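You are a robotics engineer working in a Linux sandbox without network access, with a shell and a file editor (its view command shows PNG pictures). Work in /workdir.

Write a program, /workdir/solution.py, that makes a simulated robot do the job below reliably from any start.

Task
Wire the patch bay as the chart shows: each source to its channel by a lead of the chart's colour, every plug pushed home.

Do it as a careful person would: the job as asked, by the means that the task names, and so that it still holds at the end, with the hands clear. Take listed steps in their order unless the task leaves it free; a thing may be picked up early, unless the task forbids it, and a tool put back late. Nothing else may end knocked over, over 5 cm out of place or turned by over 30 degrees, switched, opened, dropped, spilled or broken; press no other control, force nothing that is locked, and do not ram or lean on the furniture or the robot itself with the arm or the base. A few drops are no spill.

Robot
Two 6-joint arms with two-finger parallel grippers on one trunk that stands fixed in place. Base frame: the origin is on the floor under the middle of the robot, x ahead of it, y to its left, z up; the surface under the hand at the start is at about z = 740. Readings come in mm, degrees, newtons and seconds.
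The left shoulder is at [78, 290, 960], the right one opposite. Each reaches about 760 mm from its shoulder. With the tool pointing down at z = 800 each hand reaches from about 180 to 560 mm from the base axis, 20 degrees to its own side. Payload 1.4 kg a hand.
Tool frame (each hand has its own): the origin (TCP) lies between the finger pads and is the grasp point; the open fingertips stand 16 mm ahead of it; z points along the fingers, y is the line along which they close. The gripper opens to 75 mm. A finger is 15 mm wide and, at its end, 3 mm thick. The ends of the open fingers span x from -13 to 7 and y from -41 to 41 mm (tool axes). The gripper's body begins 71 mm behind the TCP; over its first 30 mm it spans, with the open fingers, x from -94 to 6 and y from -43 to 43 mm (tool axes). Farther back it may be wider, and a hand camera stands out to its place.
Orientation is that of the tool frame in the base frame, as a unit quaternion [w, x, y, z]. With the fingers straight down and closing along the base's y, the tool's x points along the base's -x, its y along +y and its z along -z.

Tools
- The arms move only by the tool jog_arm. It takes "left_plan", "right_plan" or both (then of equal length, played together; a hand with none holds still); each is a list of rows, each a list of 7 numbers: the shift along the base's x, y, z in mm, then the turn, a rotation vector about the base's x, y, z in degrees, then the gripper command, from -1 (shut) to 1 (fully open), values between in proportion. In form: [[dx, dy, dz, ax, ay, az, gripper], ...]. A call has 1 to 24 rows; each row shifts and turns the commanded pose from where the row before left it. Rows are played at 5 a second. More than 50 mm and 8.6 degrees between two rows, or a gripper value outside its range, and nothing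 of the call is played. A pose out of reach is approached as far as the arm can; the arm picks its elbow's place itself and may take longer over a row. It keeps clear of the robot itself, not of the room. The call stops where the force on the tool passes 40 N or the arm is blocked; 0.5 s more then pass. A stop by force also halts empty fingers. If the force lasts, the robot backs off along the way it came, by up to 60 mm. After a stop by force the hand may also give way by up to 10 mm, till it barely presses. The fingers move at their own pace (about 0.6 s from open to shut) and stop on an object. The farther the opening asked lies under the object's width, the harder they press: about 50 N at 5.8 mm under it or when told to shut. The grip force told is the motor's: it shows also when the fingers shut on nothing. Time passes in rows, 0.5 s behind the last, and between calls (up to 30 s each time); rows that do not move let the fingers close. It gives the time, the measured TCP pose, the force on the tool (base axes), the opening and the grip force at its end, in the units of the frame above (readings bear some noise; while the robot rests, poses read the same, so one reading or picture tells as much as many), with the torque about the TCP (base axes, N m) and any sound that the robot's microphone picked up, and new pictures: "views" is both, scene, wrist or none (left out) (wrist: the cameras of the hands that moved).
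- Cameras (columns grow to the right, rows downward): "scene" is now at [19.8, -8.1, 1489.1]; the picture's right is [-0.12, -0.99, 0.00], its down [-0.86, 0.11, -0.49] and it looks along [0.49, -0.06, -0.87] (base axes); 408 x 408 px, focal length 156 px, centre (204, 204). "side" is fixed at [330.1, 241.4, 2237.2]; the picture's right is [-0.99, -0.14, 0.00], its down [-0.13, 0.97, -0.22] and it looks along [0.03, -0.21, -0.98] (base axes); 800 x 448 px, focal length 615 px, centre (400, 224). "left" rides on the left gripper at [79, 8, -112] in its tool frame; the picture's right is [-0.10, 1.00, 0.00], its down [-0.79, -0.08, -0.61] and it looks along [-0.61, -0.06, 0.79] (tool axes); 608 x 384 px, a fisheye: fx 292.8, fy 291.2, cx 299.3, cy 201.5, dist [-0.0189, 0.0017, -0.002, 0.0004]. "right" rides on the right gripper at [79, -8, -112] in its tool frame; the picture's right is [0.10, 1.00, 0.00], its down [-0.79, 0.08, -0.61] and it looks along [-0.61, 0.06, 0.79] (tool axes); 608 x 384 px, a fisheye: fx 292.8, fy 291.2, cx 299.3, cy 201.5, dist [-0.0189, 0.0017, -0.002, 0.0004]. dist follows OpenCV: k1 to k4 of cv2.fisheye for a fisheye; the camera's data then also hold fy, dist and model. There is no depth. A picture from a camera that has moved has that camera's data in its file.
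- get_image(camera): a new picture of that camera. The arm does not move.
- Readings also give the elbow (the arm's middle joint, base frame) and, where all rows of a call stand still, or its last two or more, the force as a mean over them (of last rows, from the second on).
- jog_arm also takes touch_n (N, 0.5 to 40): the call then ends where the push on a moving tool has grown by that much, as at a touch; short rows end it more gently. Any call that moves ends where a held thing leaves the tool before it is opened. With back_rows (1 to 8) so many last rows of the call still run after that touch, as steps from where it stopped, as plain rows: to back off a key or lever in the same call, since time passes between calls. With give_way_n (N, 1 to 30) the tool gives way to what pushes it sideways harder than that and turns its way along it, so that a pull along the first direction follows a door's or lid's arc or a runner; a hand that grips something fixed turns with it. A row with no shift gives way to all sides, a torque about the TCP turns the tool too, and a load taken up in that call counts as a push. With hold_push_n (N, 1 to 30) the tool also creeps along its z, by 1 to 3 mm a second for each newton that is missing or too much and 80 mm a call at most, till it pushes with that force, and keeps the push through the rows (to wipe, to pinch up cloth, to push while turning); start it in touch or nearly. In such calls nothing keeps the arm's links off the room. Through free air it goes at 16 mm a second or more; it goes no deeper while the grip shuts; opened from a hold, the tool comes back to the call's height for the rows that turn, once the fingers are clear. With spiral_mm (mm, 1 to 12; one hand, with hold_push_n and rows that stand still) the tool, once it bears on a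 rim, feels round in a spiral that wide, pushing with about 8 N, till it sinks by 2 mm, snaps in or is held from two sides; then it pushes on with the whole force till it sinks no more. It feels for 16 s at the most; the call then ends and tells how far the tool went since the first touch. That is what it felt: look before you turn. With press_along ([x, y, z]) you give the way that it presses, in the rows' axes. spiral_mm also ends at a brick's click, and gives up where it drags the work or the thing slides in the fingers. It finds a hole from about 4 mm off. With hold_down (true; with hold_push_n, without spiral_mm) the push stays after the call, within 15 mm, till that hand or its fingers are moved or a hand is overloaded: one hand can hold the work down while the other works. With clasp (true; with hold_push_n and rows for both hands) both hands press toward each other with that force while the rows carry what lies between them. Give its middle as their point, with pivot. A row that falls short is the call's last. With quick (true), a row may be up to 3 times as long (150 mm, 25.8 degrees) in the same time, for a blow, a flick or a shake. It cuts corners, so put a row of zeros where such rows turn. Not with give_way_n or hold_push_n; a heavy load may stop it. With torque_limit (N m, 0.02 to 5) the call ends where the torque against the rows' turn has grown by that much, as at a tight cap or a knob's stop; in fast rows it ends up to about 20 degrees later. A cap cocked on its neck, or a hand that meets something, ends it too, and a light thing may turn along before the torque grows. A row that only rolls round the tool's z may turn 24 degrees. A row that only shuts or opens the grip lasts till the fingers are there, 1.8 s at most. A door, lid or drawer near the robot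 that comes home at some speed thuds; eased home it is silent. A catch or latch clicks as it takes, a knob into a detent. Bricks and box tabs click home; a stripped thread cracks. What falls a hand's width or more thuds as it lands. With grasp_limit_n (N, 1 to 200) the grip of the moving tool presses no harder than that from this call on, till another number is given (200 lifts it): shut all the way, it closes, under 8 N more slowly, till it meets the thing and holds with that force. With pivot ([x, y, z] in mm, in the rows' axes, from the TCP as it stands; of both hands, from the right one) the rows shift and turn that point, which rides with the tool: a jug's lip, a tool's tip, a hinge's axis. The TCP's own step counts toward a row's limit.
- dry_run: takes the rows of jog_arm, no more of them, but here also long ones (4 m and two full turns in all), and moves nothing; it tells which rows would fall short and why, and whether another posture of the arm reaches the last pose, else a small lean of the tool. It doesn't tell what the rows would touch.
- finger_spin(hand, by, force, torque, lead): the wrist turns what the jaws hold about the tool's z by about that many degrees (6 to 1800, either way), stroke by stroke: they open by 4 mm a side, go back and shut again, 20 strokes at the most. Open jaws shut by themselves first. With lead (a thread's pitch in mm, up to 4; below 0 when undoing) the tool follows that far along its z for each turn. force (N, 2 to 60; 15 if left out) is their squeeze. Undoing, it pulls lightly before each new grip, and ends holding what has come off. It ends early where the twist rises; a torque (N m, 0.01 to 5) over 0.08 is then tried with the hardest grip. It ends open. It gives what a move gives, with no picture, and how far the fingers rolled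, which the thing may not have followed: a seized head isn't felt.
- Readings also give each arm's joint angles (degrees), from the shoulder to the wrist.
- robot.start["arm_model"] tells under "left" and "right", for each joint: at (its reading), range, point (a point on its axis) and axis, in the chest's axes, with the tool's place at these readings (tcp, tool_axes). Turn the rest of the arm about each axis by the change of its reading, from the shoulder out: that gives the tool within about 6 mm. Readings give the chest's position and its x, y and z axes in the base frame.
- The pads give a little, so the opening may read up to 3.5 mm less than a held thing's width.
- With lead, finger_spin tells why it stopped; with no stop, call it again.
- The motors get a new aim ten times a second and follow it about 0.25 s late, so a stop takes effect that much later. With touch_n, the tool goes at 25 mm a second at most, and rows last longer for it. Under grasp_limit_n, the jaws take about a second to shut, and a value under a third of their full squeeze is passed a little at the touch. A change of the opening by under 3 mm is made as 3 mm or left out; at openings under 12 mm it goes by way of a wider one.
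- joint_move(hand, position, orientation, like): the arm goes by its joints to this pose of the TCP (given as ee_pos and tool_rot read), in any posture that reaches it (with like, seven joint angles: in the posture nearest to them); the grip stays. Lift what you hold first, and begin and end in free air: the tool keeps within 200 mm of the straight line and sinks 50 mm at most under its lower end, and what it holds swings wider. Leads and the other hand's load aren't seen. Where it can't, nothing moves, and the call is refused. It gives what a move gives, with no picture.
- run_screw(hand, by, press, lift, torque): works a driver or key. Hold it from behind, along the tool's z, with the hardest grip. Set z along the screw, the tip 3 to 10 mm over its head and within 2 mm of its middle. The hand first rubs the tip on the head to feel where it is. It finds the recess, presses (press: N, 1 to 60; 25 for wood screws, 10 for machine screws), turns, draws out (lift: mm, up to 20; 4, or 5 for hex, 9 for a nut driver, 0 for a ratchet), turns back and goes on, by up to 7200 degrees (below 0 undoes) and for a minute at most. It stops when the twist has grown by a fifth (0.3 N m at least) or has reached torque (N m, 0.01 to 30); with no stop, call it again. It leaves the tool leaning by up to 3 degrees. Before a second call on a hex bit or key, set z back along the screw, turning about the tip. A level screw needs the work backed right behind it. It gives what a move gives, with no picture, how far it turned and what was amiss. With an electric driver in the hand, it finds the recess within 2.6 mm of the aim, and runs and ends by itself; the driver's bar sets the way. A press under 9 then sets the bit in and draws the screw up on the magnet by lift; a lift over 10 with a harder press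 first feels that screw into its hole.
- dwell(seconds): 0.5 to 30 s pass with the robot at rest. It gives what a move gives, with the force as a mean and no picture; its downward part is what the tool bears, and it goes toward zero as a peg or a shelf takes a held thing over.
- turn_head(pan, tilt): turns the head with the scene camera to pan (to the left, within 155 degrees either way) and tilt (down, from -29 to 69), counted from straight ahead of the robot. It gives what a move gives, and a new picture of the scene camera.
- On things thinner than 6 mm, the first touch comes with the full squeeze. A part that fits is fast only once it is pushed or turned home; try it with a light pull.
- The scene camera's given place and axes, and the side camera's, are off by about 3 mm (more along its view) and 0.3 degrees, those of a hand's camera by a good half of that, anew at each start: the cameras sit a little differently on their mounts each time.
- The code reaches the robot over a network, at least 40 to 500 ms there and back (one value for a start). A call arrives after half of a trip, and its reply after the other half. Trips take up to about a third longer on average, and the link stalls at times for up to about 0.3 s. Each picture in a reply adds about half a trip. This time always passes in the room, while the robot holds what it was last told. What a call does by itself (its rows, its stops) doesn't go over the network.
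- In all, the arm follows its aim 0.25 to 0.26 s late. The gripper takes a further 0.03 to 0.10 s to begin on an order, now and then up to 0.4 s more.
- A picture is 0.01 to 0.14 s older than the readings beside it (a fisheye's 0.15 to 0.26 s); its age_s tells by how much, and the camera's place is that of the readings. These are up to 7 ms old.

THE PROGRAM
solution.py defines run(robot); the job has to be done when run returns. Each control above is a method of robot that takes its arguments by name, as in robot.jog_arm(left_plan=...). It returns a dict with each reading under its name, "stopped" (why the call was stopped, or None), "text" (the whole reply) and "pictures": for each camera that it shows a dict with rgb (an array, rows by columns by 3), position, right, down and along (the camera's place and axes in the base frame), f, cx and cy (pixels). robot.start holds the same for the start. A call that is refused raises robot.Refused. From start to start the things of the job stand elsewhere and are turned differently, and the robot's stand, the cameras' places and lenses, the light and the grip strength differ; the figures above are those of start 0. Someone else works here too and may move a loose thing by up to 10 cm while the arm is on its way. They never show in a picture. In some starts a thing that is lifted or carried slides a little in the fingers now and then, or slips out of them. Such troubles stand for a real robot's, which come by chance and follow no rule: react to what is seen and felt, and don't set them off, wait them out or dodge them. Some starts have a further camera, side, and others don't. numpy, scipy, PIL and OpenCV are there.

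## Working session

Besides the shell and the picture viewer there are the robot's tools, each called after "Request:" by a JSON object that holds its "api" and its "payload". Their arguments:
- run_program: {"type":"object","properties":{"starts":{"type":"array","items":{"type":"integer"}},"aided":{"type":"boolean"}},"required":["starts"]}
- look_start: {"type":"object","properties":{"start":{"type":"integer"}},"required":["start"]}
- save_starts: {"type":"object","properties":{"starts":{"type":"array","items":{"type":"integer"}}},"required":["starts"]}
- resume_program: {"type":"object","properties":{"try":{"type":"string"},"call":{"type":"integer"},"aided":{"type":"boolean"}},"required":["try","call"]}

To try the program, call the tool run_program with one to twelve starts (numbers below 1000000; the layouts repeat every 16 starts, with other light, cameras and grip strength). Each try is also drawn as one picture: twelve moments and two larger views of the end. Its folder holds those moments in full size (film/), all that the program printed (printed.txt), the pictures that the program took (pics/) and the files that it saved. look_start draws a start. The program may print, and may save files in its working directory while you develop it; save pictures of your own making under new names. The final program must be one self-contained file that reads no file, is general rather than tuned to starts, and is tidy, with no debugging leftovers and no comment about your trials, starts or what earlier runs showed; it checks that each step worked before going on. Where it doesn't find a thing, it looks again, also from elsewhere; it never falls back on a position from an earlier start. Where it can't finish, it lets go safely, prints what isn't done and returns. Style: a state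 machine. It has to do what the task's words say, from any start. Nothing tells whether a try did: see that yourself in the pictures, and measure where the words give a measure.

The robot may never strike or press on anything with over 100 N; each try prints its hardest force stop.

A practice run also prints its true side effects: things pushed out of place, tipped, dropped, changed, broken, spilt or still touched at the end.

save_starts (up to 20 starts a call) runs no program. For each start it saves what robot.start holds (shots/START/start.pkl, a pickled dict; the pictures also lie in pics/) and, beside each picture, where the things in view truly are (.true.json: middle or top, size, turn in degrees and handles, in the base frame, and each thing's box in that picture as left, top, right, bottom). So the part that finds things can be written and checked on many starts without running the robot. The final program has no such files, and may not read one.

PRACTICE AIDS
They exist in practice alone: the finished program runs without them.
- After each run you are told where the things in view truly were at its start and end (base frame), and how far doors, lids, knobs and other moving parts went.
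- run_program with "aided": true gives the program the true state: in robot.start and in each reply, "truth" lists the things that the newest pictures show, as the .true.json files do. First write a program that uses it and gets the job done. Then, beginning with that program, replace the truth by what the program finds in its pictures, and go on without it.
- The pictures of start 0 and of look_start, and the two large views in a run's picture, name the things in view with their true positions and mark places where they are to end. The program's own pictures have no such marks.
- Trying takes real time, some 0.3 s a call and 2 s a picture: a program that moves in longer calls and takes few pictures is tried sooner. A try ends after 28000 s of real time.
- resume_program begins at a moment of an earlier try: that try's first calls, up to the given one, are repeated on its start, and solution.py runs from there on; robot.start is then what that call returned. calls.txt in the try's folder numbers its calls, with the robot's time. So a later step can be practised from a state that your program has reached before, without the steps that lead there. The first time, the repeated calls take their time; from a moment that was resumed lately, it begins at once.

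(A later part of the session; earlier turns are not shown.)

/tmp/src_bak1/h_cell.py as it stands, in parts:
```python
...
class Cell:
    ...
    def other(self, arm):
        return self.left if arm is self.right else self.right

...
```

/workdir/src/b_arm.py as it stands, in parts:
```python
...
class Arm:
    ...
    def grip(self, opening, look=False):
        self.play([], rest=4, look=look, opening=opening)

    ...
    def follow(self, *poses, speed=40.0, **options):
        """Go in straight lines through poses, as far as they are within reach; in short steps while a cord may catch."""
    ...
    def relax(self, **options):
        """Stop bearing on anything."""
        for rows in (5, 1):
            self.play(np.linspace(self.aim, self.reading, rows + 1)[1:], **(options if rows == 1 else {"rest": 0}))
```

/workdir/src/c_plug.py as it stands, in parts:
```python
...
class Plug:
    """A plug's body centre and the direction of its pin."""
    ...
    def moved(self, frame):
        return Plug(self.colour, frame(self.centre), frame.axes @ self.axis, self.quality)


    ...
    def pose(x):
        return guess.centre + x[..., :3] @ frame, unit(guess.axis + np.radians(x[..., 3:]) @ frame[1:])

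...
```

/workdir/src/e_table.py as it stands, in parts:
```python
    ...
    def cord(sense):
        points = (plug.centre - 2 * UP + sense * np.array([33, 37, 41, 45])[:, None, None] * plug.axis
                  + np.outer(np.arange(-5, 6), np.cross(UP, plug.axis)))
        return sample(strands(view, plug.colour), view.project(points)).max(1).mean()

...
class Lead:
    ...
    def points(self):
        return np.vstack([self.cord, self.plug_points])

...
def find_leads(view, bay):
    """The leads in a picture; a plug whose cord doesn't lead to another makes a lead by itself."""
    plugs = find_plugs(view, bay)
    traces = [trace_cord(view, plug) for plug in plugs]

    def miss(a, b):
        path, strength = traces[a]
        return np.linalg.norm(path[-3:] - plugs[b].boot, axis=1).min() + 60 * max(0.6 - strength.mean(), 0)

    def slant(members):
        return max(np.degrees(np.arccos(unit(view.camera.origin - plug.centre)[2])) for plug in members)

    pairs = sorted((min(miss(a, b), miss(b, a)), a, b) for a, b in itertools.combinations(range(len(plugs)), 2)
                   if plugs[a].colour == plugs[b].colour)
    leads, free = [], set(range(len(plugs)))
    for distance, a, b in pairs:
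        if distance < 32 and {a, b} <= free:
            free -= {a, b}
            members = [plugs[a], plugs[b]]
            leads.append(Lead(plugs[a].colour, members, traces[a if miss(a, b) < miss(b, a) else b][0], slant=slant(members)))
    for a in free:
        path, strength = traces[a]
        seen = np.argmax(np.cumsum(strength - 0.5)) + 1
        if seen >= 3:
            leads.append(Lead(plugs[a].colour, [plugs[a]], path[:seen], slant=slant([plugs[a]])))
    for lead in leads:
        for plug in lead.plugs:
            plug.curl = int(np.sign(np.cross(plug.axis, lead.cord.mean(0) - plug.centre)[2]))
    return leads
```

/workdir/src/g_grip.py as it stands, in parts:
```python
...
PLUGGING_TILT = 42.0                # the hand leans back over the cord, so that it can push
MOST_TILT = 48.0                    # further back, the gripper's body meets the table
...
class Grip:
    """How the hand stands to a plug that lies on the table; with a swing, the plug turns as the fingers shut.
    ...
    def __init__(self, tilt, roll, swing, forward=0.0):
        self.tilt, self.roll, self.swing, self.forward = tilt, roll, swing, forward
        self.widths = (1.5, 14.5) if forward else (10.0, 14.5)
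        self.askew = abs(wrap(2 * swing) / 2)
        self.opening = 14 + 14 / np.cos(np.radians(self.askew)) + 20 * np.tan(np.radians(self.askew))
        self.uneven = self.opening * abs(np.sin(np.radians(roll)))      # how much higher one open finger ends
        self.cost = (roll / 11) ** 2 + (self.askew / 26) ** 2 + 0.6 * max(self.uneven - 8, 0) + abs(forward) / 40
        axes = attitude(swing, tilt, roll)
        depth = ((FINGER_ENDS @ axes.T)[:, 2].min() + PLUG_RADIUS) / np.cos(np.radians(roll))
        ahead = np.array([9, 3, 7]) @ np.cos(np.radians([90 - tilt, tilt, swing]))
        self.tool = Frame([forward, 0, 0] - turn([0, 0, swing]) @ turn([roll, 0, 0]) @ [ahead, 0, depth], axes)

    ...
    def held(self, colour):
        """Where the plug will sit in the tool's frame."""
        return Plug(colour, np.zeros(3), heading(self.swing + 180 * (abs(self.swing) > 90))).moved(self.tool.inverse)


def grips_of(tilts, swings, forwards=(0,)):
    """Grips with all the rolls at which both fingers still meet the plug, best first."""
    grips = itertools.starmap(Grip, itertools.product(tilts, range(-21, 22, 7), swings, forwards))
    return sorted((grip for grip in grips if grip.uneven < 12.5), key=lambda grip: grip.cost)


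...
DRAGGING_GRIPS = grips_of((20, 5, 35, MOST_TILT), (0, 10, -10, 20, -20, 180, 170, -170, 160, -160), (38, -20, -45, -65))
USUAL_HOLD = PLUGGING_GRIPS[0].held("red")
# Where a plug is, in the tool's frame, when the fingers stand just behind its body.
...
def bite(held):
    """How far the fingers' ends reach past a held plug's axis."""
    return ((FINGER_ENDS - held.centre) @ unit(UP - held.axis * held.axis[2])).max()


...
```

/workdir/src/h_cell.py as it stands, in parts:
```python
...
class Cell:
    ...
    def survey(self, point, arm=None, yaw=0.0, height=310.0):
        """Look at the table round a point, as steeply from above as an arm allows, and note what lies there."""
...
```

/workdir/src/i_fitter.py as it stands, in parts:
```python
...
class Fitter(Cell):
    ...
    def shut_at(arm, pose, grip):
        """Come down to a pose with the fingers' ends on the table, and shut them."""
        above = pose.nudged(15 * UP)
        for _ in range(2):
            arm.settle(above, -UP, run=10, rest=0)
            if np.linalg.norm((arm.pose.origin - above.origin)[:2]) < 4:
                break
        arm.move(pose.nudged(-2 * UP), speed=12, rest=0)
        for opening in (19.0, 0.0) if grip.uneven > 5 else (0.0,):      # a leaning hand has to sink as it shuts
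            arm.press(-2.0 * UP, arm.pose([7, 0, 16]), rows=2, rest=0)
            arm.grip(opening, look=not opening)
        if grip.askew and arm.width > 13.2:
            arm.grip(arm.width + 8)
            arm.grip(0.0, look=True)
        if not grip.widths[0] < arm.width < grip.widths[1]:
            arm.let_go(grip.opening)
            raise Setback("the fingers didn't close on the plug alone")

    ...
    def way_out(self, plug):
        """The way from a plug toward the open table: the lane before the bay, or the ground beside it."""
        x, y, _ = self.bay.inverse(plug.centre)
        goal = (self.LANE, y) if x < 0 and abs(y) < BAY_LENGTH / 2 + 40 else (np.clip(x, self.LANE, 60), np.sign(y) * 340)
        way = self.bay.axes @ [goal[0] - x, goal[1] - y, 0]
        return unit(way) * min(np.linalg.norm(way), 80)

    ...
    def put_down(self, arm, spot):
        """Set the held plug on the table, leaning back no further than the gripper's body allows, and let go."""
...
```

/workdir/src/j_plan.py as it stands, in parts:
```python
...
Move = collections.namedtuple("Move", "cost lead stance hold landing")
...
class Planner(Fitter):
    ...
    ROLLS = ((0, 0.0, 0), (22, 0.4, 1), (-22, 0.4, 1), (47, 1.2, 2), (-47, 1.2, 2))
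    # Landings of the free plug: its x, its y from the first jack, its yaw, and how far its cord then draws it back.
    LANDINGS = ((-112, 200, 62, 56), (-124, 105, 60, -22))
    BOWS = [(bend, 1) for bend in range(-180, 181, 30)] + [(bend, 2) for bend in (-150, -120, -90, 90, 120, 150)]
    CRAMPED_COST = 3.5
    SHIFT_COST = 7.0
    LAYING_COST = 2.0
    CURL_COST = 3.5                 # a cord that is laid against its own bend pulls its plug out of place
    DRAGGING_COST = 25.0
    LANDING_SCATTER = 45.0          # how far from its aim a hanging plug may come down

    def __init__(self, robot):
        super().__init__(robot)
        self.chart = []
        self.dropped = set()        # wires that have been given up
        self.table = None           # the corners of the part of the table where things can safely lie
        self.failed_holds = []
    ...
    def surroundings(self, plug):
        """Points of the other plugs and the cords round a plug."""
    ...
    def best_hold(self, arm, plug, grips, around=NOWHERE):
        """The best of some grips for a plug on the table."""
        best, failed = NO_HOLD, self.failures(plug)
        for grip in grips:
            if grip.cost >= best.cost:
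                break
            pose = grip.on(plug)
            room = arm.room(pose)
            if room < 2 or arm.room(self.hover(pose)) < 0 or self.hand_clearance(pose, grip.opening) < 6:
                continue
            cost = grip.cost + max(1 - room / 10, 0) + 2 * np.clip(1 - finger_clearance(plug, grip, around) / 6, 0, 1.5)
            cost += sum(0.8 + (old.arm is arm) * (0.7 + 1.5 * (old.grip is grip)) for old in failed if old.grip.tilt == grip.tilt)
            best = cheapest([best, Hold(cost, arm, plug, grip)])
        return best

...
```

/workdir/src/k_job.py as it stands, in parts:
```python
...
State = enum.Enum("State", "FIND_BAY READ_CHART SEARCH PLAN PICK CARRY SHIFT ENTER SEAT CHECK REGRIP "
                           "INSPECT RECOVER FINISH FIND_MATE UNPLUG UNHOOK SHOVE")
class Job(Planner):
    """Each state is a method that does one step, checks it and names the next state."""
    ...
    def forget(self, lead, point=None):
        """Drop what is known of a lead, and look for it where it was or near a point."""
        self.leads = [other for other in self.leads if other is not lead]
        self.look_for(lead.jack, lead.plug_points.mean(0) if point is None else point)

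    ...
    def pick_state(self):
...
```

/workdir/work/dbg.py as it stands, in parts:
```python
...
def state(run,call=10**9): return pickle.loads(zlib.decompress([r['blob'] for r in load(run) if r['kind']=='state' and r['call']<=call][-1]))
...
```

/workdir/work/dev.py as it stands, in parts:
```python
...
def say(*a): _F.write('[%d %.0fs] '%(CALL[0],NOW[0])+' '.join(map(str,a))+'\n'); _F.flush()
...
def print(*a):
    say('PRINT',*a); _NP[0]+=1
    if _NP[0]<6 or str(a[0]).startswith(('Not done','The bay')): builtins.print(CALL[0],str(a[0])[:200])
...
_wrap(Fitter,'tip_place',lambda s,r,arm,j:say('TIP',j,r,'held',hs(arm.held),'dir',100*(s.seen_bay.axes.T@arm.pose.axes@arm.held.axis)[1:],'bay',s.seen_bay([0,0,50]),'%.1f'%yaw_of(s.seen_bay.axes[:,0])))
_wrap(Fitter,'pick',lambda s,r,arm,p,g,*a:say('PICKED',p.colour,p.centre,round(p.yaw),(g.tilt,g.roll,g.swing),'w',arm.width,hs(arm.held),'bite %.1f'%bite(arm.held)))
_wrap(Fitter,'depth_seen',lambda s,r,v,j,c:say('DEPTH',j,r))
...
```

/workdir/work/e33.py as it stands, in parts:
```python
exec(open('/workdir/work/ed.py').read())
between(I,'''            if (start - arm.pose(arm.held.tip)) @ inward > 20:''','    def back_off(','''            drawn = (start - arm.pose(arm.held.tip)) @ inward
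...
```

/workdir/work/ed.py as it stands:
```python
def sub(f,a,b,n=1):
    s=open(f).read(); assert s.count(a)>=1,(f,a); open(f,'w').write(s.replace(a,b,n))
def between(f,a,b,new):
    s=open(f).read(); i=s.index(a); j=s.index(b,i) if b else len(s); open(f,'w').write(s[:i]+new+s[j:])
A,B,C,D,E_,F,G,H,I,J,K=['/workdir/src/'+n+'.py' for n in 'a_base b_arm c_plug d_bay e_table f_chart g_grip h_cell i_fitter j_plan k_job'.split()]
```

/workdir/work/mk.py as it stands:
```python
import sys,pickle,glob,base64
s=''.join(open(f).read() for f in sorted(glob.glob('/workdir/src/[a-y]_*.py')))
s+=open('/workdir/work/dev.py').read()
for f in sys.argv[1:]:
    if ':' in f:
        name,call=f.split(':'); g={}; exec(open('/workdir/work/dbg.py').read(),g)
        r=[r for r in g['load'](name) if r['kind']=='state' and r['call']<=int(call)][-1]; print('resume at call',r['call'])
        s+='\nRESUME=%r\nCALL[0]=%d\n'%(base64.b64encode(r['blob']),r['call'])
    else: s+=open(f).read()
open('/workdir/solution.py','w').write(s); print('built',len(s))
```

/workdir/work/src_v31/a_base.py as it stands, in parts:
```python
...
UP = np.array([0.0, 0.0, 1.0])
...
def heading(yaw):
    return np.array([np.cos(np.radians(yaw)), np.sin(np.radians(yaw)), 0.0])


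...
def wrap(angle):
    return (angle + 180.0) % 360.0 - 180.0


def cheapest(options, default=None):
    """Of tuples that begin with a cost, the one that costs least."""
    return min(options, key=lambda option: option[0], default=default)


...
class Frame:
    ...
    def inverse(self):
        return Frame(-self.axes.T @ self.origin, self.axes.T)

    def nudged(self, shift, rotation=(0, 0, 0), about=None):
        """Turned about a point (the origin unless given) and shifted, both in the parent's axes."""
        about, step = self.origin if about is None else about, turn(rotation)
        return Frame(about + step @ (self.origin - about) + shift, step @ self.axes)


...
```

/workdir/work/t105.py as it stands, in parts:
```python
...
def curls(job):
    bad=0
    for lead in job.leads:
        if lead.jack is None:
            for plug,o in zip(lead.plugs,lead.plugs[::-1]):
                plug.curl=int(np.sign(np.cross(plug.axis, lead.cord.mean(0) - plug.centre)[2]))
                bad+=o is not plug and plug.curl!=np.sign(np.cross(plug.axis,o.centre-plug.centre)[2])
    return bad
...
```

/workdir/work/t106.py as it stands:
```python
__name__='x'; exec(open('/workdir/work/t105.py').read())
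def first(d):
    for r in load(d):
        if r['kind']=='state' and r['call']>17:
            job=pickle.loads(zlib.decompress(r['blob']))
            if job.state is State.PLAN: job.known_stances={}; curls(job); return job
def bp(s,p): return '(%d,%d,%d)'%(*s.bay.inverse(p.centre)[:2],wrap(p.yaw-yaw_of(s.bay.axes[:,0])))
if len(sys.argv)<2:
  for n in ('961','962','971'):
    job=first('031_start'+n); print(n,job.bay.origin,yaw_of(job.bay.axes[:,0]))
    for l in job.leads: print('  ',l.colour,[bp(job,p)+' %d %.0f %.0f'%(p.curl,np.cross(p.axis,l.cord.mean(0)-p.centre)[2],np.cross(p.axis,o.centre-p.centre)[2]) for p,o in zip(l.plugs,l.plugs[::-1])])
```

```bash
cd /workdir && cat > work/e34.py <<'E'
exec(open('/workdir/work/ed.py').read())
sub(E_,'''        for plug in lead.plugs:
            plug.curl = int(np.sign(np.cross(plug.axis, lead.cord.mean(0) - plug.centre)[2]))
''','''        for plug, other in zip(lead.plugs, lead.plugs[::-1]):
            further = lead.cord[-1] if other is plug else other.centre
            plug.curl = int(np.sign(np.cross(plug.axis, further - plug.centre)[2]))
''')
between(G,'def grips_of(','USUAL_HOLD =','''def grips_of(tilts, most_roll, flips=(0,), forwards=(0,)):
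    """A family of grips, best first."""
    swings = [wrap(swing + flip) for flip in flips for swing in range(-50, 51, 10)]
    grips = itertools.starmap(Grip, itertools.product(tilts, range(-most_roll, most_roll + 1, 7), swings, forwards))
    return sorted(grips, key=lambda grip: grip.cost)


PLUGGING_GRIPS = grips_of([PLUGGING_TILT], 14)
PLAIN_GRIPS = grips_of((20, 5, 35, MOST_TILT), 28, (0, 180))
DRAGGING_GRIPS = grips_of((20, 5, 35, MOST_TILT), 14, (0, 180), (38, -20, -45, -65))
''')
sub(G,'''        self.opening = 14 + 14 / np.cos''','''        self.opening = (10 if forward else 14) + 14 / np.cos''')
sub(I,'''        for opening in (19.0, 0.0) if grip.uneven > 5 else (0.0,):      # a leaning hand has to sink as it shuts
''','''        stages = np.linspace(19, grip.opening, min(int(grip.uneven / 5), 3), endpoint=False)
        for opening in [*stages[::-1], 0.0]:        # a leaning hand has to sink as it shuts
''')
E
python3 work/e34.py; cat > work/t107.py <<'E'
exec(open('/workdir/work/t106.py').read())
def curls(job):
    for lead in job.leads:
        if lead.jack is None:
            for plug,o in zip(lead.plugs,lead.plugs[::-1]):
                plug.curl=int(np.sign(np.cross(plug.axis, (lead.cord[-1] if o is plug else o.centre) - plug.centre)[2]))
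def gs(h): return '%s %s %.1f'%(h.arm.hand[0],(int(h.grip.tilt),h.grip.roll,int(h.grip.swing),h.grip.forward),h.cost) if h.grip else '-'
for a in sys.argv[1:]:
    run,call=a.split(':'); job=state(run,int(call)); job.known_stances={}; curls(job); job.failed_holds=[]
    lead=max(job.leads,key=lambda l:max(job.bay.inverse(p.centre)[0]*(p.centre[1]<0) for p in l.plugs))
    for p in lead.plugs:
        print(a,bp(job,p),p.centre[:2],*[gs(job.best_hold(job.right,p,g,job.surroundings(p))) for g in (PLAIN_GRIPS,DRAGGING_GRIPS)],sep=' | ',flush=True)
E
sed -i 's/lead.cord.mean(0) - plug.centre/(lead.cord[-1] if o is plug else o.centre) - plug.centre/' work/t105.py
timeout 500 python3 work/t107.py 031_start971:60 031_start971:637 031_start971:654 025_start491:610 025_start491:623 025_start491:636 028_start651:532 028_start651:603 030_start811:302 030_start811:315
```

```text
031_start971:60 | (248,-287,116) | [ 664.27 -500.94] | r (48, 14, -130, 0) 9.2 | r (48, 7, -130, -20) 5.5
031_start971:60 | (288,-276,102) | [ 704.81 -494.44] | - | -
031_start971:637 | (199,-300,111) | [ 664.27 -500.94] | r (48, 14, -130, 0) 9.2 | r (48, 0, -130, -20) 5.1
031_start971:637 | (240,-293,96) | [ 704.81 -494.44] | r (48, -28, -50, 0) 22.4 | -
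031_start971:654 | (222,-299,102) | [ 687.14 -500.76] | r (48, -28, -50, 0) 25.2 | -
031_start971:654 | (190,-305,91) | [ 654.87 -506.12] | r (5, -28, 0, 0) 9.8 | r (48, 7, -140, -65) 7.4
025_start491:610 | (202,-295,110) | [ 661.42 -499.56] | r (20, -28, -30, 0) 15.0 | r (48, 0, -130, -20) 5.5
025_start491:610 | (242,-288,95) | [ 702.05 -493.16] | r (48, -28, -40, 0) 18.7 | -
025_start491:623 | (219,-296,85) | [ 679.21 -500.21] | r (48, -14, -50, 0) 12.0 | r (48, -14, -50, -20) 9.9
025_start491:623 | (240,-290,111) | [ 699.89 -495.37] | - | -
025_start491:636 | (246,-303,55) | [ 705.38 -507.89] | r (48, -7, -50, 0) 7.1 | r (48, -7, -40, -45) 6.9
025_start491:636 | (260,-308,67) | [ 719.94 -513.95] | r (48, -28, -30, 0) 17.8 | -
028_start651:532 | (230,-291,96) | [ 697.47 -499.84] | r (48, -28, -50, 0) 22.7 | -
028_start651:532 | (190,-299,108) | [ 657.41 -506.45] | r (20, -28, -30, 0) 14.8 | r (48, 0, -130, -20) 4.2
028_start651:603 | (233,-293,109) | [ 700.17 -501.88] | - | -
028_start651:603 | (209,-303,86) | [ 676.27 -511.19] | r (48, -14, -50, 0) 11.3 | r (48, 7, -130, -65) 8.7
030_start811:302 | (244,-286,111) | [ 661.56 -498.49] | r (48, -21, -50, 0) 16.6 | r (48, 7, -130, -20) 4.7
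030_start811:302 | (283,-275,101) | [ 701.63 -491.74] | - | -
030_start811:315 | (257,-285,77) | [ 675.25 -498.79] | r (48, -7, -50, 0) 7.1 | r (48, -7, -50, -20) 5.4
030_start811:315 | (282,-283,85) | [ 700.57 -499.7 ] | r (48, -21, -40, 0) 14.8 | -
```

```bash
cd /workdir && cat > work/e35.py <<'E'
exec(open('/workdir/work/ed.py').read())
sub(J,'DRAGGING_COST = 25.0','DRAGGING_COST = 12.0')
sub(J,'''            cost += sum(0.8 + (old.arm is arm) * (0.7 + 1.5 * (old.grip is grip)) for old in failed if old.grip.tilt == grip.tilt)
''','''            cost += sum(0.8 + (old.arm is arm) * (0.7 + 1.5 * (old.grip is grip)) for old in failed
                        if (old.grip.tilt, old.grip.forward) == (grip.tilt, grip.forward))
''')
E
python3 work/e35.py; cat > work/x_grips.py <<'E'
TESTS=[(48,14,50,0),(48,0,130,-20),(48,14,40,0),(20,0,0,-45),(20,28,30,0),(48,7,-140,-65),(5,28,0,0),(35,0,30,38),(48,7,50,0),(48,7,50,-20),(20,21,10,0),(35,0,20,-65),(48,14,-130,0),(48,7,40,-45)]
def _plan(s):
    used=collections.Counter()
    for t,r,w,f in TESTS:
        opts=[]
        for l in s.leads:
            for p in l.plugs:
                if len(l.plugs)==2 and (not f or np.linalg.norm(s.way_out(p))>30):
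                    for arm in s.arms:
                        h=s.best_hold(arm,p,[Grip(t,r*a,w*a,f) for a in (1,-1)],s.surroundings(p))
                        opts.append((h.cost-np.linalg.norm((p.centre-arm.chain.points[0])[:2])/300,h,l))
        c,h,l=cheapest(opts,(np.inf,0,0))
        if np.isinf(c): say('TEST',(t,r,w,f),'none'); continue
        s.current=Move(0,l,None,h,None); s.arm=arm=h.arm; s.shifting=True; where=bp(s,h.plug)
        try:
            if s.pick_state() is State.SHIFT:
                say('TEST',(t,r,w,f),'ok',where,'bite %.1f'%bite(arm.held))
                p=arm.held.moved(arm.pose); s.put_down(arm,Plug(p.colour,h.plug.centre,heading(p.yaw))); s.survey(h.plug.centre)
            else:
                goal=h.plug.centre+s.way_out(h.plug); q=min((p for l in s.leads for p in l.plugs if p.colour==h.plug.colour),key=lambda p:np.linalg.norm(p.centre-goal))
                say('TEST',(t,r,w,f),'dragged' if f else 'replan',where,bp(s,q),'way %.0f miss %.0f'%(np.linalg.norm(s.way_out(h.plug)),np.linalg.norm(q.centre-goal)))
        except Setback as e:
            say('TEST',(t,r,w,f),'FAIL',where,e)
            try:
                arm.relax(); arm.held=None; arm.trail=[]; arm.grip(max(arm.opening,26)); arm.follow(arm.pose.nudged(80*UP),speed=20,rest=0); s.forget(l)
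            except Setback as e: say('TEST end',e); break
    return State.FINISH
Job.plan_state=_plan
E
python3 work/mk.py work/x_grips.py; for d in runs/03[01]_*; do echo $d $(grep -h "CHART" $d/out.txt | sed 's/.*)\] //') $(grep -h "END bay" $d/out.txt | cut -d' ' -f5-14); done
```

```text
built 138134
runs/030_start802 [ 475.8 -134. 740. ] -2.379239747136399 [ 495. -140.1 740. ] [ 493.1 -141.5
runs/030_start803 [490.4 -34.8 740. ] 0.6967808240370356 [490.4 -34.8 740. ] [503.6 -39.5 739.7] setbacks 3 real
runs/030_start804 [ 492.4 -137.2 740. ] -0.2394837684770513 [ 521.6 -148.2 740. ] [ 521.2 -147.3
runs/030_start805 [465.4 11. 740. ] 4.557690887433649 [465.4 11. 740. ] [467.4 8.1
runs/030_start806 [ 502.6 -201. 740. ] 2.933091893317859 [ 502.6 -201. 740. ] [ 516.6 -206.4
runs/030_start807 [467.4 -31.6 740. ] -4.236588605523781 [488. -33. 740.] [489.3 -30.7 739.5] setbacks 4 real 3879.8505158424377
runs/030_start808 [451.4 -79.5 740. ] 1.1821065019262202 [451.4 -79.5 740. ] [457.4 -80.8 739.9] setbacks 0 real
runs/030_start810 [507.1 -4. 740. ] 3.80036461977413 [507.1 -4. 740. ] [517.8 -8.6 740.5]
runs/030_start811 [ 450.9 -186.3 740. ] -6.368958918306642 [ 469.4 -196. 740. ] [ 475.8 -196.8
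runs/030_start813 [452.2 -21.3 740. ] -3.395914985709237 [452.2 -21.3 740. ] [453.1 -23.3 739.9] setbacks 4 real
runs/030_start814 [ 485.3 -139.5 740. ] -0.05015292940382701 [ 485.3 -139.5 740. ] [ 491.6 -142.4
runs/030_start815 [487.2 -51.4 740. ] -2.436500312223682 [487.2 -51.4 740. ] [493.9 -57.6 739.2] setbacks 0 real
runs/031_start960 [469.3 -86.2 740. ] -3.03890785449989 [469.3 -86.2 740. ] [482.3 -89.9 739.9] setbacks 1 real
runs/031_start961 [458.1 -97.3 740. ] -1.7444495238536897 [478.5 -94.6 740. ] [472. -97. 739.2] setbacks
runs/031_start962 [ 472.5 -140. 740. ] -3.1001783959814913 [ 449.3 -121.7 740. ] [ 443.9 -121.1
runs/031_start964 [ 488.7 -141.6 740. ] -0.6052968450213655 [ 508.4 -145.5 740. ] [ 506.5 -143.9
runs/031_start965 [469.9 9.1 740. ] 4.648977478935531 [469.9 9.1 740. ] [479.2 7.
runs/031_start966 [ 501.6 -199.7 740. ] 3.1924465908862616 [ 521.9 -202.5 740. ] [ 525.7 -205.2
runs/031_start967 [468. -28.3 740. ] -4.10280244791907 [468. -28.3 740. ] [483.1 -32.9 739.6] setbacks 1
runs/031_start969 [ 490.6 -176.3 740. ] 0.20808858027654506 [ 509.5 -183.3 740. ] [ 514.6 -183.4
runs/031_start971 [ 450. -186.8 740. ] -6.527344731158672 [ 469.8 -197.3 740. ] [ 473.8 -193.7
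runs/031_start972 [453.3 -26.3 740. ] -6.752834344588747 [453.3 -26.3 740. ] [471.7 -27.7 741.2] setbacks 1 real
runs/031_start973 [449.9 -16.1 740. ] -3.074374179267678 [449.9 -16.1 740. ] [459.5 -20.8 741.7] setbacks 1 real
runs/031_start975 [490.7 -55.3 740. ] -2.7433024267186803 [507.9 -67.4 740. ] [506.8 -63.7 740.3] setbacks 1 real
```

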